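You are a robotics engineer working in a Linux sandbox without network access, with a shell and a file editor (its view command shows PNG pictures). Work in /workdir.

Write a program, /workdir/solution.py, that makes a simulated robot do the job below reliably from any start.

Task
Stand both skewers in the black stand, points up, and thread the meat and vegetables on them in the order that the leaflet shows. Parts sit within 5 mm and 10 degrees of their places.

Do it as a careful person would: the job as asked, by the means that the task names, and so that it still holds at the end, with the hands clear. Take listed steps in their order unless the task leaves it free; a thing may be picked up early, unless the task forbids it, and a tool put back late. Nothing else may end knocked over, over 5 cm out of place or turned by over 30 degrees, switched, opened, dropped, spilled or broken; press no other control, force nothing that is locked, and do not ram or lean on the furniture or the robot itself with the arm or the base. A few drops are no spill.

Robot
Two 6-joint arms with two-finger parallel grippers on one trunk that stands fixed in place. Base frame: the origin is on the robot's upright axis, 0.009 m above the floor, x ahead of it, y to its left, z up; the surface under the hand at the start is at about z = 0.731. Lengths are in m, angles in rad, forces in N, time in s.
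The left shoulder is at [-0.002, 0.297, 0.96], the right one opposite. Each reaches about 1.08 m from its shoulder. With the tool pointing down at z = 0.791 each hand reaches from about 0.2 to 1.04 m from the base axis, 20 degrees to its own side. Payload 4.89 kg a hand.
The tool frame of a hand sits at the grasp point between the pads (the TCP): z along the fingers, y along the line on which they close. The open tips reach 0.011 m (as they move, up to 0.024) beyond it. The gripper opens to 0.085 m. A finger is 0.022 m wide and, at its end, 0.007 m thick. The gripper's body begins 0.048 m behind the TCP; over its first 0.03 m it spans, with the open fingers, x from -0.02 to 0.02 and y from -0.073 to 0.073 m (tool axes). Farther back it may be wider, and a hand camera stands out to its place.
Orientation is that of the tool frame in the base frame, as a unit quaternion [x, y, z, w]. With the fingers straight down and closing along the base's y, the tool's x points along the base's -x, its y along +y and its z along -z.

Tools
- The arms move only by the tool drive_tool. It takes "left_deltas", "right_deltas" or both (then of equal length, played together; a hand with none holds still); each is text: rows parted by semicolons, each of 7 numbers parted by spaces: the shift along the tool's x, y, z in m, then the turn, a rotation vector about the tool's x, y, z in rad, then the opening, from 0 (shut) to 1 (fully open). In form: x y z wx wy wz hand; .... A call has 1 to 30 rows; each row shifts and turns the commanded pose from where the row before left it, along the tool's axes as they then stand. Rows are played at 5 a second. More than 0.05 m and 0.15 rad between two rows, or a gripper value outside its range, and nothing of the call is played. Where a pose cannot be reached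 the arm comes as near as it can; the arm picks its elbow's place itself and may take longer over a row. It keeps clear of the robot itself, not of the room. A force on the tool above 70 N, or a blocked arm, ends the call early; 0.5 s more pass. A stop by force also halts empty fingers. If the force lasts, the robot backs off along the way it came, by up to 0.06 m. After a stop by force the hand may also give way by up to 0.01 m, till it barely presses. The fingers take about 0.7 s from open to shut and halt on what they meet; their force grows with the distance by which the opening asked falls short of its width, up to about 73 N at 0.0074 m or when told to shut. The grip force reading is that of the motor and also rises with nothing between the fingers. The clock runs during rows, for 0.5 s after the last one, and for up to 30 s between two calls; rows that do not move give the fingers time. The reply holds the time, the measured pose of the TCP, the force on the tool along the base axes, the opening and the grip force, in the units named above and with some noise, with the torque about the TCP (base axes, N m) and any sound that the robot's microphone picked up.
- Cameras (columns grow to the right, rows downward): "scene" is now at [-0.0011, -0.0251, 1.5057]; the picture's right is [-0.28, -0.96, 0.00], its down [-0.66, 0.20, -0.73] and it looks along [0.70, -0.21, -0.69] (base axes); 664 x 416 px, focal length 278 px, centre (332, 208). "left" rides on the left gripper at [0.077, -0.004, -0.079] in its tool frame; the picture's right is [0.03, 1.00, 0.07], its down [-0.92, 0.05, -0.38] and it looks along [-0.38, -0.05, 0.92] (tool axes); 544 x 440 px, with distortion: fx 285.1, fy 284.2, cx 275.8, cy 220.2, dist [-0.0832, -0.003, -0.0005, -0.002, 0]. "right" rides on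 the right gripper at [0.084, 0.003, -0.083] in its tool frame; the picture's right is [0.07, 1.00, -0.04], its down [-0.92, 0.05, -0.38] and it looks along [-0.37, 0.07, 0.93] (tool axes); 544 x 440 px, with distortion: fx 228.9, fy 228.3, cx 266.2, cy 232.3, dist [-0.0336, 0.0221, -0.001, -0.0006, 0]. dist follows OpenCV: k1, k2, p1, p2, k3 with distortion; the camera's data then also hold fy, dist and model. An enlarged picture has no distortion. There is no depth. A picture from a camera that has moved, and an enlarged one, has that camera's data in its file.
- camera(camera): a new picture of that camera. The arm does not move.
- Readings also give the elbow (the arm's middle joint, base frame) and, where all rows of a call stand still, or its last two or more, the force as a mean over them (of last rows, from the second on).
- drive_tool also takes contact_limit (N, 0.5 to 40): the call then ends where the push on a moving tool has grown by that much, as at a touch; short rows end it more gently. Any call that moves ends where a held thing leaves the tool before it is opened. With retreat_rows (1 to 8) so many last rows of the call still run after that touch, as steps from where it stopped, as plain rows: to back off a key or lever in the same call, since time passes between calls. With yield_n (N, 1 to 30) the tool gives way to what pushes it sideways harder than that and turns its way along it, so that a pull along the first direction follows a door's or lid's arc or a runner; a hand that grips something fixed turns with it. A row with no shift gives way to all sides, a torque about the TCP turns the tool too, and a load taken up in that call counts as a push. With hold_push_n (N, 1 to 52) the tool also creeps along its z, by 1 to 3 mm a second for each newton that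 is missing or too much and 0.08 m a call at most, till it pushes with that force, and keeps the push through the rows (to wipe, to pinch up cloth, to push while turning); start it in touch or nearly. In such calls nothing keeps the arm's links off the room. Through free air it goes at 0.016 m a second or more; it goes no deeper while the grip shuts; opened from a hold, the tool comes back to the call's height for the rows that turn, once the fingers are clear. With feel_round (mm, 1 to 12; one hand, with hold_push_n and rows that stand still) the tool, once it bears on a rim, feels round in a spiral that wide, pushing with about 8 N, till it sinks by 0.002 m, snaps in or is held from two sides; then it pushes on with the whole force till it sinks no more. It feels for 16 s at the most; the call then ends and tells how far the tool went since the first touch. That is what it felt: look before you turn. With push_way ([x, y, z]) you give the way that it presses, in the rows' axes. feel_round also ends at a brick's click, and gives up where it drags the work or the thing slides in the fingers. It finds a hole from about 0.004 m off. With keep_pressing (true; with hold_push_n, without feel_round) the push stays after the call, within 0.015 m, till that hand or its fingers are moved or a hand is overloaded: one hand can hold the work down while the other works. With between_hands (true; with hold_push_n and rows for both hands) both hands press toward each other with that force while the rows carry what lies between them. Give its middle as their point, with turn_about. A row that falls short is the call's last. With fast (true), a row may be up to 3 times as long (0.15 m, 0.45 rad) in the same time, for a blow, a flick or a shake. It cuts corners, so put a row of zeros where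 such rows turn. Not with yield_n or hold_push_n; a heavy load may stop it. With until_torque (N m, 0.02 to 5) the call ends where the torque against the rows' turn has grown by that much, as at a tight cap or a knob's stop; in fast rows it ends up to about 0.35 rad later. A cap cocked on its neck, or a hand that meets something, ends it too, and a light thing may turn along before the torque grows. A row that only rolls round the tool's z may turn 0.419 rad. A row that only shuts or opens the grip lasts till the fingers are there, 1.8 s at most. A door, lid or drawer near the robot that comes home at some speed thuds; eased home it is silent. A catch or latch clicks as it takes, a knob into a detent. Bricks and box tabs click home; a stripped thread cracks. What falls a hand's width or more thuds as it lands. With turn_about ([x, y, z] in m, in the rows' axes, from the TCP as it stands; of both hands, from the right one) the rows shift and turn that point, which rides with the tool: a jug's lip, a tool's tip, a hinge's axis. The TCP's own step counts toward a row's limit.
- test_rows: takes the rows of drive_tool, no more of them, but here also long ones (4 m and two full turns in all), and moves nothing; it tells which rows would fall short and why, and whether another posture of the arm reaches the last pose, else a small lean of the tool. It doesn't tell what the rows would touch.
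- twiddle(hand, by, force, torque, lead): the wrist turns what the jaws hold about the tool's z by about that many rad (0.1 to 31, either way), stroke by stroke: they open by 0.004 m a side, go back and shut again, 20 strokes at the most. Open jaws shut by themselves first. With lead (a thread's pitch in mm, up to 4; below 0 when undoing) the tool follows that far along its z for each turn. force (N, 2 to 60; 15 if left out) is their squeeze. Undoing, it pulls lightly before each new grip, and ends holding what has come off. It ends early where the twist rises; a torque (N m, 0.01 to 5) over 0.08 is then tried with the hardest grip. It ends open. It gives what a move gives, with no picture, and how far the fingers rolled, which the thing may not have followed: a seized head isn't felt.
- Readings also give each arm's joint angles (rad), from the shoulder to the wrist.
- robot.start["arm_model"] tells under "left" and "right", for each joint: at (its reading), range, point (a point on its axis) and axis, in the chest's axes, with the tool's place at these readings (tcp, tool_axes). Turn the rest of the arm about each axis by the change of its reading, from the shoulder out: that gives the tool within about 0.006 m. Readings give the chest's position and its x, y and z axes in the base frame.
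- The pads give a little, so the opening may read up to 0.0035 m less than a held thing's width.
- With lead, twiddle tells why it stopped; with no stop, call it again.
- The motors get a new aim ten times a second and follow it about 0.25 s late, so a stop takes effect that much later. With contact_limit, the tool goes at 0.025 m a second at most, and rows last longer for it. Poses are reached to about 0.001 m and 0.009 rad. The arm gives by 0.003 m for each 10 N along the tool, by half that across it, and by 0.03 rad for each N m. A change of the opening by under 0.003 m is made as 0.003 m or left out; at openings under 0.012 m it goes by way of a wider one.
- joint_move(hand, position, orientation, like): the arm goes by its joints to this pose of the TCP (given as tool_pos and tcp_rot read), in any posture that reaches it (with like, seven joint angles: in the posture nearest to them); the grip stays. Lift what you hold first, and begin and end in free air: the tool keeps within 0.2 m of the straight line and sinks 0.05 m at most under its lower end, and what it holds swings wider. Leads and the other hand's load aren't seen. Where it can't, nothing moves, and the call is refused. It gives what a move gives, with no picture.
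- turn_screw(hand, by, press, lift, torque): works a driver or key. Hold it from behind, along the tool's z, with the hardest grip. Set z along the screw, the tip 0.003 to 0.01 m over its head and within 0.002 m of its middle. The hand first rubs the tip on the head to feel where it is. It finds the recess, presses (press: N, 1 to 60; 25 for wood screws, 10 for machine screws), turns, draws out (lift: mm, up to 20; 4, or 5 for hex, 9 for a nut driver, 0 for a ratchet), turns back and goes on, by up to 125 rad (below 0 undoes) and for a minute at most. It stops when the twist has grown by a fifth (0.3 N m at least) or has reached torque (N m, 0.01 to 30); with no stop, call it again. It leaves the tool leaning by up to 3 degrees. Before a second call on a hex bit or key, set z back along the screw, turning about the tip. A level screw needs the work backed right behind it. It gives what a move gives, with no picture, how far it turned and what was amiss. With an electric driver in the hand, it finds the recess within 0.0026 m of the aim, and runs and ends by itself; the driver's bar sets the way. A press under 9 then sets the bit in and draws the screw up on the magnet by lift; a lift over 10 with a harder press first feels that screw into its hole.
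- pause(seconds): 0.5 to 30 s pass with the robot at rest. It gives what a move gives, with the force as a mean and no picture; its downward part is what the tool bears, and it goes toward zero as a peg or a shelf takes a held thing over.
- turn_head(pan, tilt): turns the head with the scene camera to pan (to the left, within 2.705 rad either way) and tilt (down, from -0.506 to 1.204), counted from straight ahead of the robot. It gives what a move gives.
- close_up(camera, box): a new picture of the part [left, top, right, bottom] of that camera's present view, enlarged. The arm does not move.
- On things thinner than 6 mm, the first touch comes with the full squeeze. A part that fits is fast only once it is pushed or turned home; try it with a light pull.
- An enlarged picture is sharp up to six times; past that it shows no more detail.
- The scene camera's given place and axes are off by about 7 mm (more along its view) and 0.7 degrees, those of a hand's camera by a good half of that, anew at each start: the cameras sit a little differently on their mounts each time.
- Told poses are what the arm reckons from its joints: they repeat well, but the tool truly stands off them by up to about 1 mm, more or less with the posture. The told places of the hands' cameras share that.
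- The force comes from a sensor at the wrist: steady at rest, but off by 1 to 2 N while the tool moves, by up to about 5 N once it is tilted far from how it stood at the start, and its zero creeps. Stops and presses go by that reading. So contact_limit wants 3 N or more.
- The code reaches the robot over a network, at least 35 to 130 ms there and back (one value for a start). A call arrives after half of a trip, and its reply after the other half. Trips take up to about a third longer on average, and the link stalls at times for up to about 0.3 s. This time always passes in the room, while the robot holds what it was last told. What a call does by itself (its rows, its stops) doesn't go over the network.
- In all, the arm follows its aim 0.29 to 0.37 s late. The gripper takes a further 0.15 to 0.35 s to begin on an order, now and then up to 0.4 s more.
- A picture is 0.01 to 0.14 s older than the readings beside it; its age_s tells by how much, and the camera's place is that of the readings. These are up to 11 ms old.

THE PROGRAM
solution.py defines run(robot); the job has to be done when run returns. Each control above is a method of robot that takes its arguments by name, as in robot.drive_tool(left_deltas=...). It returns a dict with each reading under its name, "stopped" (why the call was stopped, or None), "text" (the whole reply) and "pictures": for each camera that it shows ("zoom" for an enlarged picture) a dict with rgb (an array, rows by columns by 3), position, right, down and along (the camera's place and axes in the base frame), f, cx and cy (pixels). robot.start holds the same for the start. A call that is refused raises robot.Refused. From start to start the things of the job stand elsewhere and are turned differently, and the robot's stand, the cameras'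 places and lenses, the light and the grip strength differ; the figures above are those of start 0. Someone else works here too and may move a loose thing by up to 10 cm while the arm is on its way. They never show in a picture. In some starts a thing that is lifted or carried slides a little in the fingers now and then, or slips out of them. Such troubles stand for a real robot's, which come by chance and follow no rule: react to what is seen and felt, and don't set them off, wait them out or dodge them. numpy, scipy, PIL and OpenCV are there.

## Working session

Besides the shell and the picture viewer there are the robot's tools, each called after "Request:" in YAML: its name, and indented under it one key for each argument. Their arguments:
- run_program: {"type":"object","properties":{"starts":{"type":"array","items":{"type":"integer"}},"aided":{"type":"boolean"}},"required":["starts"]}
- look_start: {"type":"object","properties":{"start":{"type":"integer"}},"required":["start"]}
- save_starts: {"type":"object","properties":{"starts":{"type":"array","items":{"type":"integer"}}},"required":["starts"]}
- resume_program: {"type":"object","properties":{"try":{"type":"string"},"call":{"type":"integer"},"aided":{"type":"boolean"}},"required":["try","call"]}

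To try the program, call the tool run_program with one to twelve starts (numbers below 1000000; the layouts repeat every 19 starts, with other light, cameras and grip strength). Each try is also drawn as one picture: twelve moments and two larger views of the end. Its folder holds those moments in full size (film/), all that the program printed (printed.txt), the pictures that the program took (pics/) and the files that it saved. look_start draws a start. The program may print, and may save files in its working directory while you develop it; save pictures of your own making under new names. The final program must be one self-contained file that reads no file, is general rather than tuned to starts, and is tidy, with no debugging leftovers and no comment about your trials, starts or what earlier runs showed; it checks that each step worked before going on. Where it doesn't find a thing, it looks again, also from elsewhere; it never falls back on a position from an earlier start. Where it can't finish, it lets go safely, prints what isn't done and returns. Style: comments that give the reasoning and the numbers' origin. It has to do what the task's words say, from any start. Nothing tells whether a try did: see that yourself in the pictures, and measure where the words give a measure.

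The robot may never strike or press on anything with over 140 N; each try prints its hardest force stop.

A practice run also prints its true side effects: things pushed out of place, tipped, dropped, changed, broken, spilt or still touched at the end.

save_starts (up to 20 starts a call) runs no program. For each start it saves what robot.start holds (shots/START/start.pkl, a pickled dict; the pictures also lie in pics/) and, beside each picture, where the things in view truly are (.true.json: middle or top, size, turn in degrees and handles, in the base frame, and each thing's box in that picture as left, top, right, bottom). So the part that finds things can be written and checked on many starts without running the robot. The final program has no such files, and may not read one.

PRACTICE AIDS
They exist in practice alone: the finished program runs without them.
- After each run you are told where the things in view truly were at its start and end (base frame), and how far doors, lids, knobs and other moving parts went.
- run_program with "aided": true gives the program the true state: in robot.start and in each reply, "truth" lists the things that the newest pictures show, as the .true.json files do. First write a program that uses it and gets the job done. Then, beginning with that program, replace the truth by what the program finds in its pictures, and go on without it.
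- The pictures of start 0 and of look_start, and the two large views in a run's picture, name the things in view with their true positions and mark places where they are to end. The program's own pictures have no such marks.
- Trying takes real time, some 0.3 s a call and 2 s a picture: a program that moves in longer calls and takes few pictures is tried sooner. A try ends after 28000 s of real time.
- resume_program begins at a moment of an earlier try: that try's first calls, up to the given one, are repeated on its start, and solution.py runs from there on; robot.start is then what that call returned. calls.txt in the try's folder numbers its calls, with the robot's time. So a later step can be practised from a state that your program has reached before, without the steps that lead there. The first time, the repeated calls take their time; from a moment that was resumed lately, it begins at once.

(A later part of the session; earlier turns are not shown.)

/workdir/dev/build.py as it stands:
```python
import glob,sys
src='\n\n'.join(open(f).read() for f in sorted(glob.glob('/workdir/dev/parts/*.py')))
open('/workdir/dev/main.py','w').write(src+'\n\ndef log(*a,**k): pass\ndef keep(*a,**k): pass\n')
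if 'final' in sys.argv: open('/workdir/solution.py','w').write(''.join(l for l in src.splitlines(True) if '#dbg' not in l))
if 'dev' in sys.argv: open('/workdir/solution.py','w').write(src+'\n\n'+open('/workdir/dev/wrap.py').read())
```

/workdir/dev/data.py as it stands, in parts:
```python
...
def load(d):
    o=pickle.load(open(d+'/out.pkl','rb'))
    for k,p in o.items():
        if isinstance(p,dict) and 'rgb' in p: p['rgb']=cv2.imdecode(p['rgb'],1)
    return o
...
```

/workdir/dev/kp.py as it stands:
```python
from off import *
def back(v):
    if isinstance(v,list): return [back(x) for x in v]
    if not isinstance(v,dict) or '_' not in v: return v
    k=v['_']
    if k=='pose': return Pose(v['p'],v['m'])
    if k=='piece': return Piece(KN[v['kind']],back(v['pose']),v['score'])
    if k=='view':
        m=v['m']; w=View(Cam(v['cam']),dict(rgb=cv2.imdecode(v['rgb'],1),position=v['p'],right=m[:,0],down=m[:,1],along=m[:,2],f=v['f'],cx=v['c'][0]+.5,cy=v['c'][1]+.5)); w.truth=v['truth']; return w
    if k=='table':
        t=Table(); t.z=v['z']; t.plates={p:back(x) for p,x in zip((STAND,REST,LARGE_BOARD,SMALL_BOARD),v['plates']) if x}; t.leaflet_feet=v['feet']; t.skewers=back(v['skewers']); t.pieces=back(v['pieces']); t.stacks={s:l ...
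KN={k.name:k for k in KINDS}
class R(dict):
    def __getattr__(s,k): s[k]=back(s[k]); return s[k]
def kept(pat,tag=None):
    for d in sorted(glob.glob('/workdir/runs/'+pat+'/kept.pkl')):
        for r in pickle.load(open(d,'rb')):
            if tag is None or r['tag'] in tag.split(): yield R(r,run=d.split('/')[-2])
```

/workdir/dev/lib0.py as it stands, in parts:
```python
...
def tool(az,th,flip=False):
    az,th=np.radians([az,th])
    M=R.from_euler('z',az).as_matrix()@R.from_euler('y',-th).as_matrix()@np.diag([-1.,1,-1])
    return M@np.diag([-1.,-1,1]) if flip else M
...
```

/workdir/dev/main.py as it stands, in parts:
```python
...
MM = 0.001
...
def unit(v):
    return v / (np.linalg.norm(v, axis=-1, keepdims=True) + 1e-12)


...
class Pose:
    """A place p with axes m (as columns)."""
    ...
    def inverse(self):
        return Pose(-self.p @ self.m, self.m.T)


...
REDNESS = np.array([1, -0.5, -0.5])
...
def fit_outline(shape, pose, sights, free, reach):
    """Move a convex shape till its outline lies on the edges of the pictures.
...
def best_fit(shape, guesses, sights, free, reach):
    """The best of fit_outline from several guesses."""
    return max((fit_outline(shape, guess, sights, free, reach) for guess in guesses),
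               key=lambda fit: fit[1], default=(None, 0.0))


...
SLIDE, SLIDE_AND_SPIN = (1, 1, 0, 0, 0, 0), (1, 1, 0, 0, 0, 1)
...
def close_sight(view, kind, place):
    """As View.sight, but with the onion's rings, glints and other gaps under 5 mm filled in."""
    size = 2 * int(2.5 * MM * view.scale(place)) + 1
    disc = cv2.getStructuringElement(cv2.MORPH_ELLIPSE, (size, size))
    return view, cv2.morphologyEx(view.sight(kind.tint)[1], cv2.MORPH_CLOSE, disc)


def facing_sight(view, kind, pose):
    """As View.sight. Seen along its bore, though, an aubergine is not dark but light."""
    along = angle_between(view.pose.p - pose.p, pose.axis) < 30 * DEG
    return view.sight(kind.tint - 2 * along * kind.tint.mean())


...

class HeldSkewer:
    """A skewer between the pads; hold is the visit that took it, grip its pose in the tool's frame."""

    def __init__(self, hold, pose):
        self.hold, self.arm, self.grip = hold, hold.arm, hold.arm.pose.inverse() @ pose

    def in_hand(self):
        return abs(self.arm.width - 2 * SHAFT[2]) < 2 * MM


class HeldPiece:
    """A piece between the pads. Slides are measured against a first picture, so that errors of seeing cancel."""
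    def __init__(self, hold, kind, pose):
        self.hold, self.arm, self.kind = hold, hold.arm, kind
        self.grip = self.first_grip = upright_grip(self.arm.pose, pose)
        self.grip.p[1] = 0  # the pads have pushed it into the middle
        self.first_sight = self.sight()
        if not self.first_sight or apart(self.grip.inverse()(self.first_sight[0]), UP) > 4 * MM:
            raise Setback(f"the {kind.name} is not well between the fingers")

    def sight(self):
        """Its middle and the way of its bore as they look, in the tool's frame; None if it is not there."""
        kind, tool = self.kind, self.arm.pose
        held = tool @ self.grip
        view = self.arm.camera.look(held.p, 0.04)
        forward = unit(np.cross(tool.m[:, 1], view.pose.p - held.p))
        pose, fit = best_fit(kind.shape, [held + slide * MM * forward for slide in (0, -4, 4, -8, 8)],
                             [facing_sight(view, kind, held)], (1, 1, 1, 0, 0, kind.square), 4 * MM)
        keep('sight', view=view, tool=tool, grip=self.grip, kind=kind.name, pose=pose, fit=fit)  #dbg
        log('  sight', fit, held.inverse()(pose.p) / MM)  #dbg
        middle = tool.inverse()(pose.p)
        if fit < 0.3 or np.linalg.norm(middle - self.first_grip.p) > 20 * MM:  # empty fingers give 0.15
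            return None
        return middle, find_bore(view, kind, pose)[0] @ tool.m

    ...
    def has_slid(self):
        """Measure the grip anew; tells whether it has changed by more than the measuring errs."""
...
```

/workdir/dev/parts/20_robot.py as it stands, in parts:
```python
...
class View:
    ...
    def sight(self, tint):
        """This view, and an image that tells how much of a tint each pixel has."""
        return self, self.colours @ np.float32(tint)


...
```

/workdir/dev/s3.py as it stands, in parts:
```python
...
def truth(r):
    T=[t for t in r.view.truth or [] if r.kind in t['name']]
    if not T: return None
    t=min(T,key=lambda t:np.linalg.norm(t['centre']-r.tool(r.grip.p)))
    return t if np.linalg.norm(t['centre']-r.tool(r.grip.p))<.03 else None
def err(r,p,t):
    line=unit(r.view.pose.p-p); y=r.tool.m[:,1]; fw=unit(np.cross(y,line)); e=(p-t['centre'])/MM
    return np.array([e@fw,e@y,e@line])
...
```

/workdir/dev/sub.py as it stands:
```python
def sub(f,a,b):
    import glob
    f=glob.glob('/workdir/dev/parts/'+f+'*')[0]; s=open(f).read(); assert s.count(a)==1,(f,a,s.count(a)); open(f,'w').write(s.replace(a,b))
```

View /workdir/tmp/a.png

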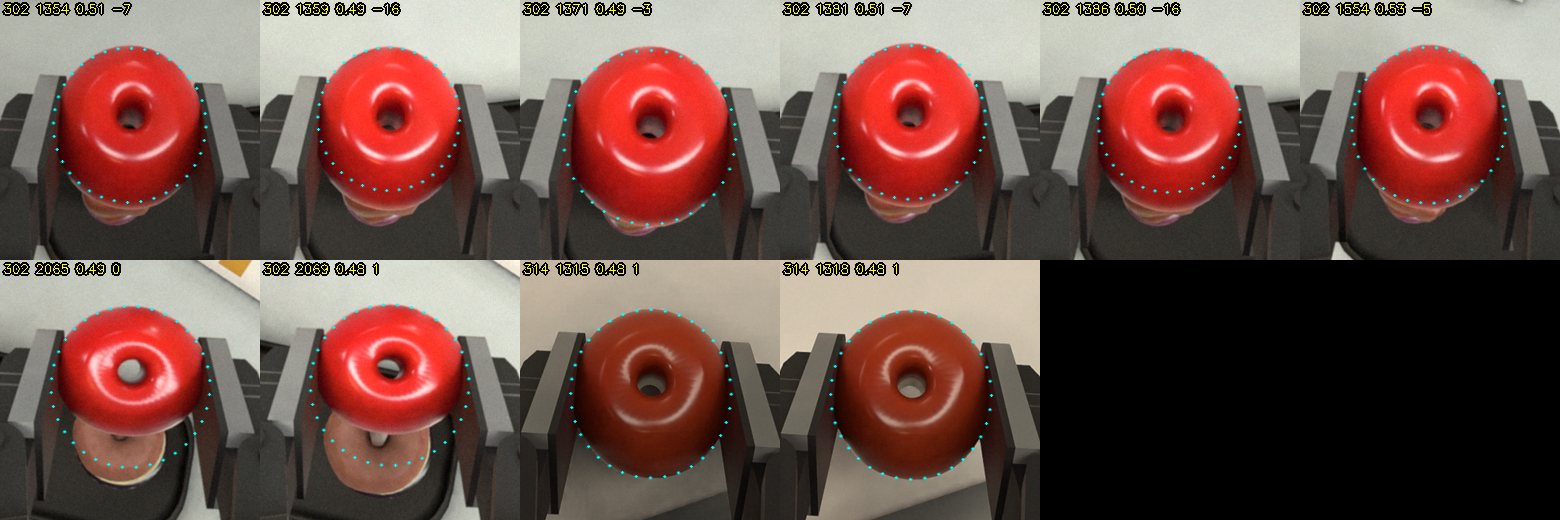

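```bash
cd /workdir/dev; cat > s4.py <<'E'
from s3 import *
def run(r,sight,off=0):
    kind=KN[r.kind]; t=truth(r); held=r.tool@r.grip; view=r.view
    line=unit(view.pose.p-held.p)
    held=Pose(np.array(t['centre'])-off*MM*line,held.m)
    forward=unit(np.cross(r.tool.m[:,1],line))
    pose,fit=best_fit(kind.shape,[held+s*MM*forward for s in (0,-4,4,-8,8)],[sight(view,kind,held)],(1,1,1,0,0,kind.square),4*MM)
    p0,f0=fit_outline(kind.shape,held,[sight(view,kind,held)],(1,1,0,0,0,kind.square),4*MM)
    return [*err(r,pose.p,t),fit,f0,fit-f0]
def chroma(view,kind,held):
    c=view.colours; return view,np.float32((c@REDNESS)/(c.sum(-1)+.15)/.5)
def closed(view,kind,held): return close_sight(view,kind,held.p)
def sq(view,kind,held):
    return view,np.sqrt(view.colours)@np.float32(kind.tint)
T=[r for r in S if r.kind=='tomato' and truth(r) and not (r.run=='036_start302' and r.t>2000)]
T=[r for i,r in enumerate(T) if r.run[-3:] in('302','314') or i%3==0]
for name,s in (('plain',facing_sight),('closed',closed),('chroma',chroma),('sqrt',sq)):
    for off in (0,9):
        v=np.array([run(r,s,off) for r in T]); print(name,off,len(v),'med',np.median(v,0),'sd',v.std(0),'min',v.min(0),'max',v.max(0))
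E
time python s4.py
```

```text
plain 0 81 med [-0.14 -0.18 -0.25  0.71  0.71  0.01] sd [0.56 0.45 2.85 0.11 0.13 0.03] min [ -2.51  -1.58 -15.96   0.48   0.4   -0.  ] max [0.94 0.84 1.1  0.84 0.83 0.1 ]
plain 9 81 med [-0.14 -0.17 -0.27  0.72  0.41  0.33] sd [0.56 0.45 2.86 0.11 0.05 0.15] min [ -2.52  -1.58 -16.12   0.48   0.29  -0.  ] max [0.94 0.84 1.1  0.84 0.51 0.51]
closed 0 81 med [-0.23 -0.13 -0.27  0.7   0.69  0.01] sd [0.62 0.46 3.75 0.11 0.13 0.03] min [ -2.51  -1.6  -16.26   0.46   0.38  -0.01] max [0.94 0.86 1.17 0.82 0.82 0.12]
closed 9 81 med [-0.23 -0.14 -0.27  0.7   0.41  0.3 ] sd [0.62 0.46 3.77 0.11 0.06 0.14] min [ -2.52  -1.6  -16.29   0.46   0.26   0.  ] max [0.94 0.87 1.14 0.83 0.51 0.46]
chroma 0 81 med [-0.41  0.02 -1.98  0.82  0.75  0.06] sd [0.45 0.48 2.04 0.07 0.13 0.09] min [-1.55 -1.45 -8.07  0.66  0.38 -0.  ] max [0.59 0.93 0.4  0.94 0.91 0.31]
chroma 9 81 med [-0.41  0.01 -2.03  0.82  0.44  0.38] sd [0.45 0.48 2.04 0.07 0.09 0.14] min [-1.55 -1.45 -8.14  0.66  0.33  0.03] max [0.59 0.93 0.4  0.94 0.71 0.51]
sqrt 0 81 med [-0.33 -0.01 -1.37  0.72  0.68  0.03] sd [0.45 0.47 2.16 0.11 0.14 0.06] min [-1.43 -1.56 -7.56  0.5   0.36 -0.  ] max [0.76 0.88 0.46 0.89 0.88 0.23]
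sqrt 9 81 med [-0.33 -0.02 -1.42  0.72  0.44  0.26] sd [0.45 0.47 2.16 0.11 0.07 0.13] min [-1.43 -1.56 -7.55  0.5   0.28  0.  ] max [0.77 0.88 0.48 0.89 0.6  0.48]
real	0m18.010s
user	0m17.977s
sys	0m0.224s
```

```bash
cd /workdir/dev; python - <<'E'
from sub import sub
sub('78','''        self.first_sight = self.sight()
        if not''','''        self.last_seen = None
        self.first_sight = self.sight()
        if not''')
sub('78','''        forward = unit(np.cross(tool.m[:, 1], view.pose.p - held.p))
        pose, fit = best_fit(kind.shape, [held + slide * MM * forward for slide in (0, -4, 4, -8, 8)],
                             [facing_sight(view, kind, held)], (1, 1, 1, 0, 0, kind.square), 4 * MM)
''','''        sights, forward = [facing_sight(view, kind, held)], unit(np.cross(tool.m[:, 1], view.pose.p - held.p))
        pose, fit = best_fit(kind.shape, [held + slide * MM * forward for slide in (0, -4, 4, -8, 8)],
                             sights, (1, 1, 1, 0, 0, kind.square), 4 * MM)
        if self.last_seen:  # a sheen blurs its size, so it keeps its distance unless another fits clearly better
            level_pose, level_fit = fit_outline(kind.shape, tool @ self.last_seen, sights, SLIDE, 4 * MM)
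            if level_fit > max(fit - 0.15, HELD):
                pose, fit = level_pose, level_fit
''')
sub('78','''        middle = tool.inverse()(pose.p)
        if fit < 0.3 or np.linalg.norm(middle - self.first_grip.p) > 20 * MM:  # empty fingers give 0.15
            return None
        return middle, find_bore''','''        seen = tool.inverse() @ pose
        if fit < HELD or np.linalg.norm(seen.p - self.first_grip.p) > 20 * MM:
            return None
        self.last_seen = seen
        return seen.p, find_bore''')
sub('78','''class HeldSkewer:''','''HELD = 0.3  # a held piece's outline fits better than this, empty fingers give half of it


class HeldSkewer:''')
E
python build.py dev; cat > s5.py <<'E'
from s3 import *
import main
class A: pass
E=collections.defaultdict(list); last=None
for r in S:
    if last is None or r.run!=last.run or r.kind!=last.kind or r.t-last.t>60:
        arm=A(); arm.camera=A(); arm.squeeze=0; hold=A(); hold.arm=arm; load=None
    last=r
    arm.pose=r.tool; arm.camera.look=lambda *a:r.view; arm.camera.mount=r.tool.inverse()@r.view.pose
    t=truth(r)
    try:
        if load is None: load=HeldPiece(hold,KN[r.kind],r.tool@r.grip); t0=t and r.tool.inverse()(t['centre']); continue
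        s=load.has_slid()
    except Setback as e: print(r.run,r.t,e); load=None; continue
    if t:
        e=err(r,r.tool(load.grip.p),t); E[r.kind].append(e)
        if s or np.abs(e).max()>3.5: print(r.run,r.t,r.kind,s,e,(r.tool.inverse()(t['centre'])-t0)/MM,t['tilt'])
    r['view']=None
for k,v in E.items(): v=np.array(v); print(k,len(v),'median',np.median(v,0),'sd',v.std(0),'min',v.min(0),'max',v.max(0))
E
time python s5.py
```

```text
035_start309 1246.8 the lamb has slipped from the fingers
035_start309 1246.8 the lamb is not well between the fingers
036_start302 2051.9 tomato False [ 4.7  -0.83  0.19] [-0.13  0.77 -0.19] 0
036_start302 2064.6 tomato False [ 5.84 -0.35  0.42] [0.34 0.3  0.52] 15
036_start302 2068.8 tomato False [ 5.3  -0.27  0.56] [-0.01  0.21  0.41] 10
onion 67 median [-0.11  0.2  -0.16] sd [0.6  0.48 0.73] min [-1.78 -1.28 -1.99] max [1.   1.19 0.92]
aubergine 135 median [-0.09  0.07 -0.13] sd [0.56 0.42 0.65] min [-1.39 -1.14 -1.78] max [1.37 1.59 1.35]
lamb 134 median [ 0.24 -0.02 -0.25] sd [0.79 0.53 0.83] min [-1.57 -1.55 -2.78] max [2.39 1.56 1.11]
kofte 134 median [ 0.19 -0.02 -0.27] sd [0.67 0.55 0.73] min [-1.84 -1.19 -2.2 ] max [1.92 1.41 0.99]
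pepper 67 median [-0.26 -0.11 -0.33] sd [0.68 0.47 0.79] min [-1.97 -0.88 -2.07] max [1.58 1.38 1.83]
tomato 141 median [-0.01 -0.01 -0.29] sd [1.03 0.44 0.69] min [-1.25 -1.74 -2.2 ] max [5.84 1.   1.07]
real	0m31.977s
user	0m31.041s
sys	0m1.132s
```

```bash
cd /workdir; awk '$1>1195 && $1<1300' runs/035_start309/log.txt | grep -v -e feel -e ' pinch ' | cut -c1-170 | head -30; tail -5 solution.py
```

```text
1244.6 pinched -0.62 -0.36 1.98 
1244.6   sight 0.641 [ 0.8  0.3 -2. ] 
1246.8   sight 0.372 [ 11.   -0.1 -25.5] 
1246.8   sight 0.351 [  9.5  -0.5 -21. ] 
1246.8 ! SETBACK thread_next (0) the lamb did not come up with the fingers 
    try: _run(Spy())
    except Exception: print(traceback.format_exc()[-700:])
    log('! end; real', time.time() - t0, 'cpu', time.process_time())
    pickle.dump(_S['kept'], open('kept.pkl', 'wb'))
    pickle.dump(trace, open('trace.pkl', 'wb'))
```

Request:
run_program:
  starts: [302,203,318,106,303,311,401,402,403,404,405,406]
  aided: true

```text
start 302: the program ran to its end; ended at 1980 s after 1415 calls; force stops 0; side effects: none; picture: runs/039_start302/film.png
truly, at the start (base frame, m): skewer stand middle [0.888, -0.199, 0.752], turned 96.0 degrees; steel skewer middle [0.689, -0.135, 0.761], turned -172.0 degrees; steel skewer middle [0.74, -0.141, 0.761], turned -178.0 degrees; red onion round middle [0.91, -0.541, 0.752], turned -160.0 degrees; lamb cube middle [0.734, -0.427, 0.758], turned 47.0 degrees; green pepper chunk middle [0.954, 0.062, 0.754], turned -147.0 degrees; lamb cube middle [0.869, 0.11, 0.758], turned -105.0 degrees; small tomato middle [0.913, -0.398, 0.751], turned -156.0 degrees; aubergine round middle [0.777, -0.639, 0.757], turned -19.0 degrees; kofte ball middle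 [0.663, 0.044, 0.746], turned 164.0 degrees; aubergine round middle [0.66, -0.417, 0.747], turned 39.0 degrees; kofte ball middle [0.889, -0.023, 0.746], turned -3.0 degrees; small tomato middle [0.627, -0.297, 0.75], turned -131.0 degrees; skewer rest middle [0.711, -0.115, 0.749], turned -93.0 degrees; meat board middle [0.875, 0.109, 0.739], turned -78.0 degrees; vegetable board middle [0.826, -0.5, 0.739], turned -77.0 degrees
truly, at the end (base frame, m): skewer stand middle [0.888, -0.199, 0.752], turned 96.0 degrees; steel skewer middle [0.882, -0.144, 0.856], turned 71.0 degrees; steel skewer middle [0.894, -0.254, 0.856], turned 65.0 degrees; red onion round middle [0.883, -0.144, 0.813], turned -128.0 degrees; lamb cube middle [0.883, -0.145, 0.883], turned 87.0 degrees; green pepper chunk middle [0.883, -0.145, 0.859], turned -159.0 degrees; lamb cube middle [0.882, -0.145, 0.835], turned -157.0 degrees; small tomato middle [0.894, -0.255, 0.921], turned -153.0 degrees; aubergine round middle [0.895, -0.254, 0.868], turned 13.0 degrees; kofte ball middle [0.895, -0.253, 0.893], turned 135.0 degrees; aubergine round middle [0.894, -0.254, 0.818], turned 51.0 degrees; kofte ball middle [0.895, -0.254, 0.843], turned 35.0 degrees; small tomato middle [0.882, -0.144, 0.913], turned -121.0 degrees
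 875.5 ! soft pinched 0.1 0.3 1.96 0.8 
1779.7 ! soft pinched -0.26 -0.645 0.52 1 
1943.6 ! soft pinched -0.14 -0.245 0.54 1 
1979.6 ! end; real 1.45e+03 cpu 39

start 203: the program ran to its end; ended at 1842 s after 1373 calls; force stops 0; side effects: none; picture: runs/039_start203/film.png
truly, at the start (base frame, m): skewer stand middle [0.878, -0.087, 0.754], turned -101.0 degrees; steel skewer middle [0.693, -0.093, 0.763], turned -169.0 degrees; steel skewer middle [0.752, -0.088, 0.763], turned -169.0 degrees; red onion round middle [0.694, -0.386, 0.744], turned 98.0 degrees; lamb cube middle [0.821, 0.078, 0.76], turned 74.0 degrees; green pepper chunk middle [0.838, -0.311, 0.756], turned 103.0 degrees; lamb cube middle [0.94, 0.351, 0.75], turned 170.0 degrees; small tomato middle [0.975, -0.281, 0.752], turned 83.0 degrees; aubergine round middle [0.905, -0.306, 0.759], turned -100.0 degrees; kofte ball middle [0.704, 0.136, 0.758], turned 168.0 degrees; aubergine round middle [0.873, -0.576, 0.749], turned 162.0 degrees; kofte ball middle [0.773, 0.372, 0.748], turned -130.0 degrees; small tomato middle [0.688, -0.279, 0.752], turned 161.0 degrees; vegetable board middle [0.88, -0.376, 0.741], turned -75.0 degrees; skewer rest middle [0.72, -0.066, 0.751], turned -85.0 degrees; meat board middle [0.787, 0.178, 0.741], turned -107.0 degrees
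truly, at the end (base frame, m): skewer stand middle [0.878, -0.088, 0.754], turned -102.0 degrees; steel skewer middle [0.889, -0.034, 0.858], turned 73.0 degrees; steel skewer middle [0.867, -0.142, 0.858], turned 71.0 degrees; red onion round middle [0.889, -0.034, 0.815], turned 110.0 degrees; lamb cube middle [0.89, -0.035, 0.884], turned 80.0 degrees; green pepper chunk middle [0.888, -0.033, 0.861], turned 168.0 degrees; lamb cube middle [0.888, -0.034, 0.837], turned 148.0 degrees; small tomato middle [0.867, -0.142, 0.923], turned 92.0 degrees; aubergine round middle [0.866, -0.141, 0.82], turned -95.0 degrees; kofte ball middle [0.868, -0.142, 0.895], turned 141.0 degrees; aubergine round middle [0.868, -0.142, 0.87], turned -175.0 degrees; kofte ball middle [0.866, -0.142, 0.845], turned -169.0 degrees; small tomato middle [0.889, -0.035, 0.914], turned -180.0 degrees
1477.2 ! soft pinched -0.38 -0.645 1.04 1 
1481.7 ! SETBACK thread_next (0) the tomato did not come up with the fingers 
1655.8 ! soft pinched -0.26 -0.145 1.08 0.7 
1807.1 ! soft pinched -0.02 -0.145 0.78 0.7 
1841.7 ! end; real 1.4e+03 cpu 41.1

start 318: the program ran to its end; ended at 1876 s after 1368 calls; force stops 0; side effects: none; picture: runs/039_start318/film.png
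truly, at the start (base frame, m): skewer stand middle [0.911, -0.098, 0.757], turned -82.0 degrees; steel skewer middle [0.699, -0.029, 0.766], turned -160.0 degrees; steel skewer middle [0.744, -0.041, 0.766], turned -172.0 degrees; red onion round middle [0.694, -0.314, 0.747], turned -47.0 degrees; lamb cube middle [0.815, 0.069, 0.753], turned -11.0 degrees; green pepper chunk middle [0.7, -0.555, 0.749], turned 154.0 degrees; lamb cube middle [0.782, -0.403, 0.763], turned 2.0 degrees; small tomato middle [0.849, 0.296, 0.765], turned 90.0 degrees; aubergine round middle [0.924, -0.404, 0.762], turned -21.0 degrees; kofte ball middle [0.631, -0.035, 0.751], turned 92.0 degrees; aubergine round middle [0.669, -0.476, 0.752], turned 67.0 degrees; kofte ball middle [0.8, 0.222, 0.761], turned 130.0 degrees; small tomato middle [0.7, -0.25, 0.755], turned -173.0 degrees; skewer rest middle [0.72, -0.008, 0.754], turned -92.0 degrees; meat board middle [0.845, 0.233, 0.744], turned -93.0 degrees
truly, at the end (base frame, m): skewer stand middle [0.911, -0.098, 0.757], turned -82.0 degrees; steel skewer middle [0.903, -0.044, 0.861], turned 72.0 degrees; steel skewer middle [0.919, -0.152, 0.861], turned 70.0 degrees; red onion round middle [0.903, -0.042, 0.818], turned -33.0 degrees; lamb cube middle [0.904, -0.044, 0.888], turned -4.0 degrees; green pepper chunk middle [0.903, -0.044, 0.864], turned -167.0 degrees; lamb cube middle [0.902, -0.044, 0.84], turned 29.0 degrees; small tomato middle [0.919, -0.153, 0.926], turned 64.0 degrees; aubergine round middle [0.918, -0.152, 0.823], turned 3.0 degrees; kofte ball middle [0.919, -0.152, 0.848], turned 86.0 degrees; aubergine round middle [0.92, -0.153, 0.873], turned 100.0 degrees; kofte ball middle [0.92, -0.152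, 0.898], turned 103.0 degrees; small tomato middle [0.904, -0.044, 0.918], turned -155.0 degrees
 670.8 ! soft pinched 0.34 0.1 1.4 1.1 
 992.2 ! soft pinched -0.14 0.0396 1.76 0.42 
1394.0 ! soft pinched -0.5 -0.36 1.54 0.3 
1678.3 ! soft pinched -0.26 -0.445 1.32 0.7 
1840.9 ! soft pinched -0.26 -0.145 1.18 0.7 
1876.2 ! end; real 1.45e+03 cpu 39

start 106: the program ran to its end; ended at 1471 s after 1074 calls; force stops 0; side effects: none; picture: runs/039_start106/film.png
truly, at the start (base frame, m): skewer stand middle [0.872, -0.002, 0.762], turned -75.0 degrees; steel skewer middle [0.66, -0.064, 0.771], turned -160.0 degrees; steel skewer middle [0.718, -0.049, 0.771], turned -160.0 degrees; red onion round middle [0.693, -0.223, 0.752], turned 72.0 degrees; lamb cube middle [0.946, 0.333, 0.758], turned 93.0 degrees; green pepper chunk middle [0.738, -0.27, 0.76], turned 77.0 degrees; lamb cube middle [0.674, 0.126, 0.758], turned -137.0 degrees; small tomato middle [0.984, -0.215, 0.76], turned 22.0 degrees; aubergine round middle [0.859, -0.362, 0.767], turned 17.0 degrees; kofte ball middle [0.707, 0.308, 0.761], turned 74.0 degrees; aubergine round middle [0.704, -0.502, 0.757], turned 53.0 degrees; kofte ball middle [0.775, 0.367, 0.761], turned -47.0 degrees; small tomato middle [0.679, -0.301, 0.76], turned 39.0 degrees; skewer rest middle [0.683, -0.033, 0.759], turned -75.0 degrees; vegetable board middle [0.865, -0.34, 0.749], turned -78.0 degrees; meat board middle [0.84, 0.272, 0.749], turned -64.0 degrees
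truly, at the end (base frame, m): skewer stand middle [0.872, -0.002, 0.762], turned -75.0 degrees; steel skewer middle [0.858, 0.051, 0.866], turned 78.0 degrees; steel skewer middle [0.886, -0.055, 0.866], turned 76.0 degrees; red onion round middle [0.858, 0.051, 0.823], turned 112.0 degrees; lamb cube middle [0.859, 0.051, 0.844], turned 88.0 degrees; green pepper chunk middle [0.858, 0.051, 0.868], turned -84.0 degrees; lamb cube middle [0.857, 0.051, 0.892], turned -164.0 degrees; small tomato middle [0.887, -0.054, 0.93], turned 37.0 degrees; aubergine round middle [0.887, -0.055, 0.828], turned 42.0 degrees; kofte ball middle [0.886, -0.055, 0.852], turned -143.0 degrees; aubergine round middle [0.887, -0.055, 0.877], turned 93.0 degrees; kofte ball middle [0.886, -0.056, 0.902], turned -133.0 degrees; small tomato middle [0.858, 0.05, 0.922], turned 79.0 degrees
1309.4 ! soft pinched -0.26 -0.276 0.66 1 
1436.2 ! soft pinched -0.02 -0.245 0.46 1 
1470.9 ! end; real 1.08e+03 cpu 38.3

start 303: the program ran to its end; ended at 1606 s after 1208 calls; force stops 0; side effects: none; picture: runs/039_start303/film.png
truly, at the start (base frame, m): skewer stand middle [0.876, -0.257, 0.753], turned -85.0 degrees; steel skewer middle [0.704, -0.252, 0.762], turned 180.0 degrees; steel skewer middle [0.764, -0.257, 0.762], turned 180.0 degrees; red onion round middle [0.946, -0.704, 0.743], turned 77.0 degrees; lamb cube middle [0.67, -0.015, 0.749], turned 124.0 degrees; green pepper chunk middle [0.992, -0.368, 0.745], turned -9.0 degrees; lamb cube middle [0.772, 0.123, 0.749], turned 170.0 degrees; small tomato middle [0.714, -0.761, 0.751], turned -43.0 degrees; aubergine round middle [0.812, -0.432, 0.758], turned 46.0 degrees; kofte ball middle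 [0.811, -0.019, 0.757], turned 169.0 degrees; aubergine round middle [0.893, -0.819, 0.748], turned -29.0 degrees; kofte ball middle [0.706, -0.085, 0.747], turned -27.0 degrees; small tomato middle [0.841, -0.501, 0.761], turned 65.0 degrees; vegetable board middle [0.794, -0.555, 0.74], turned -73.0 degrees
truly, at the end (base frame, m): skewer stand middle [0.876, -0.257, 0.753], turned -85.0 degrees; steel skewer middle [0.871, -0.202, 0.857], turned 67.0 degrees; steel skewer middle [0.881, -0.312, 0.857], turned 62.0 degrees; red onion round middle [0.872, -0.203, 0.814], turned 116.0 degrees; lamb cube middle [0.872, -0.202, 0.836], turned 102.0 degrees; green pepper chunk middle [0.872, -0.203, 0.86], turned -62.0 degrees; lamb cube middle [0.872, -0.203, 0.884], turned 175.0 degrees; small tomato middle [0.872, -0.202, 0.914], turned 7.0 degrees; aubergine round middle [0.88, -0.312, 0.819], turned 51.0 degrees; kofte ball middle [0.882, -0.312, 0.844], turned 144.0 degrees; aubergine round middle [0.881, -0.311, 0.869], turned -4.0 degrees; kofte ball middle [0.881, -0.311, 0.894], turned -82.0 degrees; small tomato middle [0.88, -0.312, 0.922], turned 80.0 degrees
 685.7 ! soft pinched -1.46 -1.16 0.74 0.8 
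1233.1 ! soft pinched 0.1 0.3 0.68 0.4 
1606.0 ! end; real 1.13e+03 cpu 37.9

start 311: the program ran to its end; ended at 1832 s after 1439 calls; force stops 0; side effects: none; picture: runs/039_start311/film.png
truly, at the start (base frame, m): skewer stand middle [0.935, -0.131, 0.752], turned -98.0 degrees; steel skewer middle [0.68, -0.128, 0.761], turned -160.0 degrees; steel skewer middle [0.738, -0.137, 0.761], turned -180.0 degrees; red onion round middle [0.736, -0.519, 0.742], turned -67.0 degrees; lamb cube middle [0.933, -0.506, 0.758], turned 81.0 degrees; green pepper chunk middle [0.81, -0.223, 0.744], turned 171.0 degrees; lamb cube middle [0.9, 0.233, 0.758], turned -85.0 degrees; small tomato middle [0.733, -0.369, 0.75], turned -119.0 degrees; aubergine round middle [0.919, -0.608, 0.747], turned -46.0 degrees; kofte ball middle [0.769, 0.028, 0.746], turned -150.0 degrees; aubergine round middle [0.85, -0.404, 0.757], turned 18.0 degrees; kofte ball middle [0.72, 0.107, 0.746], turned 42.0 degrees; small tomato middle [0.823, 0.146, 0.76], turned -29.0 degrees; skewer rest middle [0.704, -0.11, 0.749], turned -88.0 degrees; vegetable board middle [0.886, -0.399, 0.739], turned -92.0 degrees; meat board middle [0.903, 0.155, 0.739], turned -87.0 degrees
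truly, at the end (base frame, m): skewer stand middle [0.935, -0.132, 0.752], turned -98.0 degrees; steel skewer middle [0.943, -0.077, 0.856], turned 66.0 degrees; steel skewer middle [0.927, -0.186, 0.856], turned 68.0 degrees; red onion round middle [0.943, -0.076, 0.813], turned -41.0 degrees; lamb cube middle [0.943, -0.076, 0.835], turned 109.0 degrees; green pepper chunk middle [0.943, -0.076, 0.858], turned 169.0 degrees; lamb cube middle [0.944, -0.077, 0.882], turned -107.0 degrees; small tomato middle [0.943, -0.076, 0.912], turned -103.0 degrees; aubergine round middle [0.927, -0.185, 0.868], turned -19.0 degrees; kofte ball middle [0.928, -0.185, 0.893], turned -153.0 degrees; aubergine round middle [0.926, -0.186, 0.818], turned 34.0 degrees; kofte ball middle [0.927, -0.185, 0.843], turned 19.0 degrees; small tomato middle [0.927, -0.185, 0.921], turned -52.0 degrees
 577.8 ! soft pinched -0.74 -0.672 2.44 0.8 
 780.3 ! soft pinched -1.1 -0.96 2.08 0.4 
1171.8 ! soft pinched -0.26 -0.293 1.48 1.1 
1382.2 ! soft pinched -0.62 -0.56 0.52 0.8 
1832.0 ! end; real 1.38e+03 cpu 37.6

start 401: the program ran to its end; ended at 2288 s after 1744 calls; force stops 0; side effects: none; picture: runs/039_start401/film.png
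truly, at the start (base frame, m): 
truly, at the end (base frame, m): skewer stand middle [0.844, -0.159, 0.75], turned -78.0 degrees; steel skewer middle [0.833, -0.105, 0.854], turned 73.0 degrees; steel skewer middle [0.856, -0.213, 0.854], turned 66.0 degrees; red onion round middle [0.834, -0.106, 0.811], turned 177.0 degrees; lamb cube middle [0.834, -0.105, 0.88], turned 94.0 degrees; green pepper chunk middle [0.834, -0.105, 0.856], turned -156.0 degrees; lamb cube middle [0.833, -0.105, 0.833], turned 93.0 degrees; small tomato middle [0.856, -0.213, 0.919], turned -109.0 degrees; aubergine round middle [0.856, -0.212, 0.866], turned 119.0 degrees; kofte ball middle [0.856, -0.212, 0.891], turned -22.0 degrees; aubergine round middle [0.854, -0.213, 0.816], turned 115.0 degrees; kofte ball middle [0.856, -0.213, 0.841], turned 4.0 degrees; small tomato middle [0.834, -0.104, 0.91], turned -15.0 degrees
 391.3 ! soft pinched -0.74 -0.577 1.54 0.6 
 648.2 ! soft pinched -0.86 -1.04 1.16 0.8 
1024.1 ! soft pinched 0.22 0.506 2.22 0.6 
1228.0 ! soft pinched 0.1 0.4 1.86 0.6 
1468.6 ! soft pinched -0.86 -0.99 1.3 0.8 
2249.4 ! soft pinched -0.14 0.355 1.72 0.3 
2287.6 ! end; real 1.62e+03 cpu 38.2

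start 402: the program ran to its end; ended at 2130 s after 1495 calls; force stops 0; side effects: st kofte1 on the floor; picture: runs/039_start402/film.png
truly, at the start (base frame, m): skewer stand middle [0.846, -0.235, 0.752], turned -91.0 degrees; steel skewer middle [0.615, -0.226, 0.761], turned 176.0 degrees; steel skewer middle [0.68, -0.218, 0.761], turned -171.0 degrees; red onion round middle [0.754, -0.715, 0.742], turned -170.0 degrees; lamb cube middle [0.708, 0.039, 0.758], turned 9.0 degrees; green pepper chunk middle [0.597, -0.38, 0.744], turned -124.0 degrees; lamb cube middle [0.796, -0.488, 0.758], turned -58.0 degrees; small tomato middle [0.674, -0.488, 0.75], turned -59.0 degrees; aubergine round middle [0.899, -0.535, 0.757], turned 100.0 degrees; kofte ball middle [0.904, -0.051, 0.746], turned -50.0 degrees; aubergine round middle [0.82, -0.402, 0.757], turned 178.0 degrees; kofte ball middle [0.985, 0.135, 0.746], turned 6.0 degrees; small tomato middle [0.695, -0.015, 0.76], turned 25.0 degrees; meat board middle [0.729, 0.033, 0.739], turned -79.0 degrees; skewer rest middle [0.648, -0.195, 0.749], turned -86.0 degrees; vegetable board middle [0.834, -0.51, 0.739], turned -83.0 degrees
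truly, at the end (base frame, m): skewer stand middle [0.846, -0.235, 0.752], turned -91.0 degrees; steel skewer middle [0.845, -0.29, 0.856], turned 61.0 degrees; steel skewer middle [0.847, -0.18, 0.856], turned 68.0 degrees; red onion round middle [0.848, -0.18, 0.813], turned -132.0 degrees; lamb cube middle [0.848, -0.181, 0.883], turned 49.0 degrees; green pepper chunk middle [0.846, -0.179, 0.859], turned -97.0 degrees; lamb cube middle [0.846, -0.18, 0.835], turned -6.0 degrees; small tomato middle [0.847, -0.181, 0.913], turned -30.0 degrees; aubergine round middle [0.846, -0.29, 0.868], turned 123.0 degrees; kofte ball middle [0.845, -0.29, 0.843], turned -66.0 degrees; aubergine round middle [0.843, -0.291, 0.818], turned -169.0 degrees; kofte ball middle [0.06, -0.398, 0.006], turned 21.0 degrees; small tomato middle [0.695, -0.015, 0.76], turned 25.0 degrees
1335.2 ! soft pinched -0.26 -0.6 1.28 0.9 
1449.1 ! retry the kofte has slipped from the fingers 
1453.2 ! SETBACK thread_next (1) the kofte has slipped from the fingers 
1462.6 ! SETBACK thread_next (1) no kofte is in sight 
1536.2 ! SETBACK thread_next (1) no kofte is in sight 
1615.5 ! SETBACK thread_next (1) no kofte is in sight 
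1692.9 ! SETBACK thread_next (1) no kofte is in sight 
1771.5 ! SETBACK thread_next (1) no kofte is in sight 
1848.5 ! SETBACK thread_next (1) no kofte is in sight 
1929.3 ! SETBACK thread_next (1) no kofte is in sight 
Not done: the right skewer lacks kofte, tomato.
The last trouble: no kofte is in sight.
2130.1 ! end; real 1.55e+03 cpu 81.5

start 403: the program ran to its end; ended at 1516 s after 1083 calls; force stops 0; side effects: none; picture: runs/039_start403/film.png
truly, at the start (base frame, m): skewer stand middle [0.855, -0.288, 0.754], turned -103.0 degrees; steel skewer middle [0.648, -0.26, 0.763], turned 166.0 degrees; steel skewer middle [0.695, -0.294, 0.763], turned 159.0 degrees; red onion round middle [0.662, -0.607, 0.744], turned -80.0 degrees; lamb cube middle [0.91, -0.082, 0.76], turned -3.0 degrees; green pepper chunk middle [0.888, -0.679, 0.756], turned -94.0 degrees; lamb cube middle [0.825, -0.08, 0.76], turned 134.0 degrees; small tomato middle [0.837, -0.52, 0.762], turned 141.0 degrees; aubergine round middle [0.92, -0.576, 0.759], turned -17.0 degrees; kofte ball middle [0.78, -0.019, 0.758], turned 29.0 degrees; aubergine round middle [0.732, -0.526, 0.749], turned -8.0 degrees; kofte ball middle [0.961, 0.026, 0.748], turned 89.0 degrees; small tomato middle [0.622, -0.541, 0.752], turned -8.0 degrees; meat board middle [0.814, -0.035, 0.741], turned -77.0 degrees
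truly, at the end (base frame, m): skewer stand middle [0.855, -0.288, 0.754], turned -103.0 degrees; steel skewer middle [0.868, -0.235, 0.858], turned 65.0 degrees; steel skewer middle [0.842, -0.342, 0.858], turned 58.0 degrees; red onion round middle [0.869, -0.235, 0.815], turned -49.0 degrees; lamb cube middle [0.868, -0.235, 0.885], turned -12.0 degrees; green pepper chunk middle [0.867, -0.236, 0.861], turned -72.0 degrees; lamb cube middle [0.869, -0.236, 0.837], turned 168.0 degrees; small tomato middle [0.843, -0.341, 0.923], turned 163.0 degrees; aubergine round middle [0.841, -0.342, 0.87], turned 25.0 degrees; kofte ball middle [0.843, -0.341, 0.895], turned 10.0 degrees; aubergine round middle [0.842, -0.341, 0.82], turned 9.0 degrees; kofte ball middle [0.841, -0.342, 0.845], turned 65.0 degrees; small tomato middle [0.869, -0.235, 0.915], turned 13.0 degrees
1515.5 ! end; real 1.16e+03 cpu 37.2

start 404: the program ran to its end; ended at 2012 s after 1500 calls; force stops 0; side effects: none; picture: runs/039_start404/film.png
truly, at the start (base frame, m): skewer stand middle [0.894, -0.078, 0.75], turned -85.0 degrees; steel skewer middle [0.655, -0.106, 0.759], turned 174.0 degrees; steel skewer middle [0.713, -0.118, 0.759], turned 174.0 degrees; red onion round middle [0.753, -0.331, 0.75], turned 161.0 degrees; lamb cube middle [0.92, 0.082, 0.75], turned -19.0 degrees; green pepper chunk middle [0.916, -0.232, 0.742], turned 17.0 degrees; lamb cube middle [0.833, 0.235, 0.756], turned 179.0 degrees; small tomato middle [0.862, -0.574, 0.748], turned 75.0 degrees; aubergine round middle [0.998, -0.392, 0.745], turned 154.0 degrees; kofte ball middle [0.676, 0.062, 0.744], turned 158.0 degrees; aubergine round middle [0.712, -0.42, 0.745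], turned -101.0 degrees; kofte ball middle [0.93, 0.297, 0.744], turned -80.0 degrees; small tomato middle [0.881, -0.456, 0.758], turned -32.0 degrees; skewer rest middle [0.689, -0.088, 0.747], turned -101.0 degrees; meat board middle [0.82, 0.173, 0.737], turned -95.0 degrees; vegetable board middle [0.838, -0.385, 0.737], turned -74.0 degrees
truly, at the end (base frame, m): skewer stand middle [0.894, -0.078, 0.75], turned -85.0 degrees; steel skewer middle [0.89, -0.023, 0.854], turned 73.0 degrees; steel skewer middle [0.899, -0.132, 0.854], turned 72.0 degrees; red onion round middle [0.89, -0.023, 0.81], turned -179.0 degrees; lamb cube middle [0.89, -0.023, 0.88], turned -5.0 degrees; green pepper chunk middle [0.889, -0.023, 0.856], turned 30.0 degrees; lamb cube middle [0.889, -0.023, 0.832], turned 174.0 degrees; small tomato middle [0.89, -0.023, 0.91], turned 115.0 degrees; aubergine round middle [0.9, -0.132, 0.815], turned 179.0 degrees; kofte ball middle [0.9, -0.133, 0.89], turned 143.0 degrees; aubergine round middle [0.897, -0.132, 0.865], turned -76.0 degrees; kofte ball middle [0.898, -0.133, 0.84], turned -101.0 degrees; small tomato middle [0.9, -0.132, 0.918], turned -8.0 degrees
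 982.6 ! soft pinched -0.02 0.1 1.6 0.8 
1221.7 ! SETBACK thread_next (0) no lamb is where one seemed to be 
1571.5 ! soft pinched -0.62 -0.443 1.88 0.3 
1757.0 ! soft pinched -0.38 -0.194 1.68 0.4 
1980.2 ! soft pinched -0.38 -0.176 2.12 0.8 
2012.4 ! end; real 1.49e+03 cpu 41.1

start 405: the program ran to its end; ended at 1646 s after 1199 calls; force stops 0; side effects: none; picture: runs/039_start405/film.png
truly, at the start (base frame, m): skewer stand middle [0.887, -0.127, 0.749], turned 70.0 degrees; steel skewer middle [0.652, -0.164, 0.758], turned 173.0 degrees; steel skewer middle [0.722, -0.178, 0.758], turned 172.0 degrees; red onion round middle [0.781, 0.172, 0.749], turned -88.0 degrees; lamb cube middle [0.979, 0.101, 0.745], turned -101.0 degrees; green pepper chunk middle [0.881, -0.501, 0.751], turned 100.0 degrees; lamb cube middle [0.819, 0.269, 0.745], turned -121.0 degrees; small tomato middle [0.9, -0.648, 0.747], turned -126.0 degrees; aubergine round middle [0.692, -0.64, 0.744], turned 128.0 degrees; kofte ball middle [0.766, -0.403, 0.753], turned -108.0 degrees; aubergine round middle [0.635, -0.334, 0.744], turned 83.0 degrees; kofte ball middle [0.71, 0.022, 0.743], turned -178.0 degrees; small tomato middle [0.959, -0.353, 0.747], turned 165.0 degrees; skewer rest middle [0.687, -0.147, 0.746], turned -103.0 degrees; vegetable board middle [0.812, -0.454, 0.736], turned -97.0 degrees; meat board middle [0.856, 0.126, 0.736], turned -87.0 degrees
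truly, at the end (base frame, m): skewer stand middle [0.887, -0.126, 0.749], turned 70.0 degrees; steel skewer middle [0.905, -0.075, 0.853], turned 70.0 degrees; steel skewer middle [0.869, -0.178, 0.853], turned 68.0 degrees; red onion round middle [0.905, -0.076, 0.81], turned -123.0 degrees; lamb cube middle [0.905, -0.076, 0.831], turned -115.0 degrees; green pepper chunk middle [0.905, -0.076, 0.855], turned 160.0 degrees; lamb cube middle [0.906, -0.075, 0.879], turned -124.0 degrees; small tomato middle [0.906, -0.073, 0.909], turned -111.0 degrees; aubergine round middle [0.869, -0.177, 0.865], turned 153.0 degrees; kofte ball middle [0.869, -0.178, 0.84], turned -103.0 degrees; aubergine round middle [0.868, -0.177, 0.815], turned 78.0 degrees; kofte ball middle [0.87, -0.178, 0.89], turned 157.0 degrees; small tomato middle [0.87, -0.177, 0.918], turned 161.0 degrees
1470.0 ! soft pinched -0.14 -0.194 0.74 0.8 
1646.4 ! end; real 1.21e+03 cpu 38.3

start 406: the program ran to its end; ended at 1733 s after 1307 calls; force stops 0; side effects: none; picture: runs/039_start406/film.png
truly, at the start (base frame, m): skewer stand middle [0.935, -0.132, 0.752], turned -98.0 degrees; steel skewer middle [0.68, -0.128, 0.761], turned -160.0 degrees; steel skewer middle [0.738, -0.137, 0.761], turned -180.0 degrees; red onion round middle [0.736, -0.52, 0.742], turned -67.0 degrees; lamb cube middle [0.933, -0.506, 0.758], turned 81.0 degrees; green pepper chunk middle [0.81, -0.223, 0.744], turned 171.0 degrees; lamb cube middle [0.9, 0.233, 0.758], turned -85.0 degrees; small tomato middle [0.733, -0.369, 0.75], turned -119.0 degrees; aubergine round middle [0.919, -0.608, 0.747], turned -46.0 degrees; kofte ball middle [0.769, 0.028, 0.746], turned -150.0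 degrees; aubergine round middle [0.85, -0.404, 0.757], turned 18.0 degrees; kofte ball middle [0.72, 0.106, 0.746], turned 42.0 degrees; small tomato middle [0.823, 0.146, 0.76], turned -29.0 degrees; skewer rest middle [0.703, -0.111, 0.749], turned -88.0 degrees; vegetable board middle [0.885, -0.4, 0.739], turned -92.0 degrees; meat board middle [0.903, 0.154, 0.739], turned -87.0 degrees
truly, at the end (base frame, m): skewer stand middle [0.935, -0.131, 0.752], turned -99.0 degrees; steel skewer middle [0.943, -0.077, 0.856], turned 65.0 degrees; steel skewer middle [0.927, -0.185, 0.856], turned 69.0 degrees; red onion round middle [0.944, -0.075, 0.813], turned -41.0 degrees; lamb cube middle [0.944, -0.076, 0.882], turned 110.0 degrees; green pepper chunk middle [0.943, -0.077, 0.858], turned 170.0 degrees; lamb cube middle [0.943, -0.078, 0.835], turned -107.0 degrees; small tomato middle [0.944, -0.076, 0.912], turned -104.0 degrees; aubergine round middle [0.928, -0.185, 0.868], turned -19.0 degrees; kofte ball middle [0.928, -0.185, 0.843], turned -164.0 degrees; aubergine round middle [0.928, -0.185, 0.818], turned 34.0 degrees; kofte ball middle [0.928, -0.185, 0.893], turned 19.0 degrees; small tomato middle [0.928, -0.184, 0.921], turned -52.0 degrees
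 687.5 ! soft pinched -0.86 -0.36 1.7 0.3 
 794.5 ! soft pinched 0.82 1.2 1.56 0.4 
1733.0 ! end; real 1.27e+03 cpu 38.1
```

```bash
cd /workdir
awk '$1>1370 && $1<1460' runs/039_start402/log.txt | grep -v -e feel | cut -c1-170 | tail -32; cat dev/tr5.py; cd dev; python tr5.py 039_start402 1425 1455 right kofte | cut -c1-220
```

```text
1372.3 stand by scene 0.812 [-0.502  0.61   0.   ] | err [ 0.3 -0.2  0.2] tilt 0
1385.0 inspect kofte 0.865 kofte 0.834 [ 0.    -0.034  0.999] | err [1.6 0.3 0.3] tilt 0
1390.0 last look left 7.32 -25 0.816 [-0.709  0.004  0.   ] | err [0.9 0.3 0.2] tilt 0
1401.8   pinch 1.3 1.43 1.14 
1409.8   pinch 1.3 1.43 0.62 
1414.9   pinch 1.3 1.73 0.15 
1422.3   pinch 1.18 1.73 0.125 
1427.0   pinch 1.06 1.73 0.05 
1435.4   pinch 0.94 1.43 2.94 
1435.4 pinched 0.94 1.43 2.94 0.3 
1435.4   sight 0.619 [-0.226  0.568  0.009] 
1437.8   sight 0.641 [-0.374  0.152  0.009] 
1437.8 in hand [-0.258 -0.093 -0.042] -0.214 2.7 | err [ 0.7  0.2 -0.2] tilt 0
1443.1    > joint_move heard: thud 
1444.0    > drive_tool heard: thud, thud 
1444.0 stand by scene 0.824 [-0.149  0.088  0.   ] | err [ 0.2 -0.1  0.2] tilt 0
1444.0 stand by hand 0.687 | err [ 0.7 -0.9  0.2] tilt 0
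1449.1   sight 0.0907 [-2.1  1.7 -5.1] 
1449.1 ! retry the kofte has slipped from the fingers 
1453.2   sight 0.126 [10.9  1.2 -0.5] 
1453.2 on seat 0.489 0.00018 | err [ 0.1  0.4 50.2] tilt 0
1453.2 ! SETBACK thread_next (1) the kofte has slipped from the fingers 
import pickle,sys,numpy as np
from scipy.spatial.transform import Rotation as Ro
np.set_printoptions(precision=1,suppress=True)
run,t0,t1,arm,name=sys.argv[1:6]
for r in pickle.load(open('../runs/'+run+'/trace.pkl','rb')):
    if float(t0)<=r['t']<=float(t1) and arm+'_tool_pos' in r:
        p=np.array(r[arm+'_tool_pos']); m=Ro.from_quat(r[arm+'_tcp_rot']).as_matrix()
        c=sorted([t for t in r.get('truth') or [] if name in t['name']],key=lambda t:np.linalg.norm(t['centre']-p))
        print(r['t'],r['call'],(p*1000).round(),'w',r[arm+'_gripper_width'],'F',r[arm+'_grip_force'],r[arm+'_contact_force'],((c[0]['centre']-p)@m*1000,c[0]['tilt']) if c else '',r['stopped'] or '')
1425.9 pause [ 320. -800. 1100.] w 0.0597 F 0.1 [0.1, -1.2, 1.1] (array([-525.8,  508.8,  258.3]), 0) 
1427.0 pause [ 320. -800. 1100.] w 0.0597 F 0.0 [0.2, -1.1, 0.9] (array([-525.8,  508.8,  258.3]), 0) 
1428.4 drive_tool [ 320. -800. 1100.] w 0.0597 F 0.1 [0.4, -1.0, 0.9] (array([-525.8,  508.7,  258.3]), 0) 
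1429.7 drive_tool [ 320. -800. 1100.] w 0.0597 F 0.0 [0.4, -0.7, 0.8] (array([-525.8,  508.7,  258.3]), 0) 
1430.9 pause [ 320. -800. 1100.] w 0.0597 F 0.0 [-0.1, -0.6, 0.9] (array([-525.8,  508.8,  258.3]), 0) 
1432.0 pause [ 320. -800. 1100.] w 0.0597 F 0.1 [-0.1, -1.3, 0.9] (array([-525.8,  508.7,  258.3]), 0) 
1433.2 pause [ 320. -800. 1100.] w 0.0597 F 0.0 [0.4, -0.9, 1.2] (array([-525.8,  508.7,  258.3]), 0) 
1434.3 pause [ 320. -800. 1100.] w 0.0597 F 0.0 [0.1, -0.7, 1.1] (array([-525.8,  508.7,  258.3]), 0) 
1435.4 pause [ 320. -800. 1100.] w 0.0597 F 0.1 [0.2, -1.0, 1.1] (array([-525.8,  508.8,  258.3]), 0) 
1437.8 drive_tool [ 320. -800. 1100.] w 0.0597 F 0.0 [0.0, -1.1, 1.1] (array([-525.8,  508.8,  258.3]), 0) 
1441.5 drive_tool [ 320. -800. 1100.] w 0.0597 F 0.1 [0.0, -0.8, 1.2] (array([-525.6,  508.7,  258.2]), 0) 
1443.1 joint_move [ 320. -800. 1100.] w 0.0597 F 0.0 [-0.1, -0.9, 1.1] (array([-267.8,  597. ,  341.5]), 78) 
1444.0 drive_tool [ 320. -800. 1100.] w 0.0597 F 0.1 [0.2, -1.0, 0.5] (array([-525.9,  508.8,  258.1]), 0) 
1446.4 joint_move [ 320. -800. 1100.] w 0.0597 F 0.0 [0.1, -0.9, 0.7] (array([-525.,  510.,  258.]), 0) 
1449.1 drive_tool [ 320. -800. 1100.] w 0.0597 F 0.1 [-0.3, -1.3, 0.6] (array([-525.9,  508.8,  258. ]), 0) 
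1450.9 drive_tool [ 320. -800. 1100.] w 0.0597 F 0.0 [0.0, -1.1, 0.4] (array([-525.8,  508.8,  257.9]), 0) 
1452.0 pause [ 320. -800. 1100.] w 0.0597 F 0.0 [0.2, -1.2, 0.7] (array([-525.9,  508.7,  258. ]), 0) 
1453.2 pause [ 320. -800. 1100.] w 0.0597 F 0.0 [0.4, -0.9, 0.8] (array([-525.9,  508.8,  258. ]), 0) 
```

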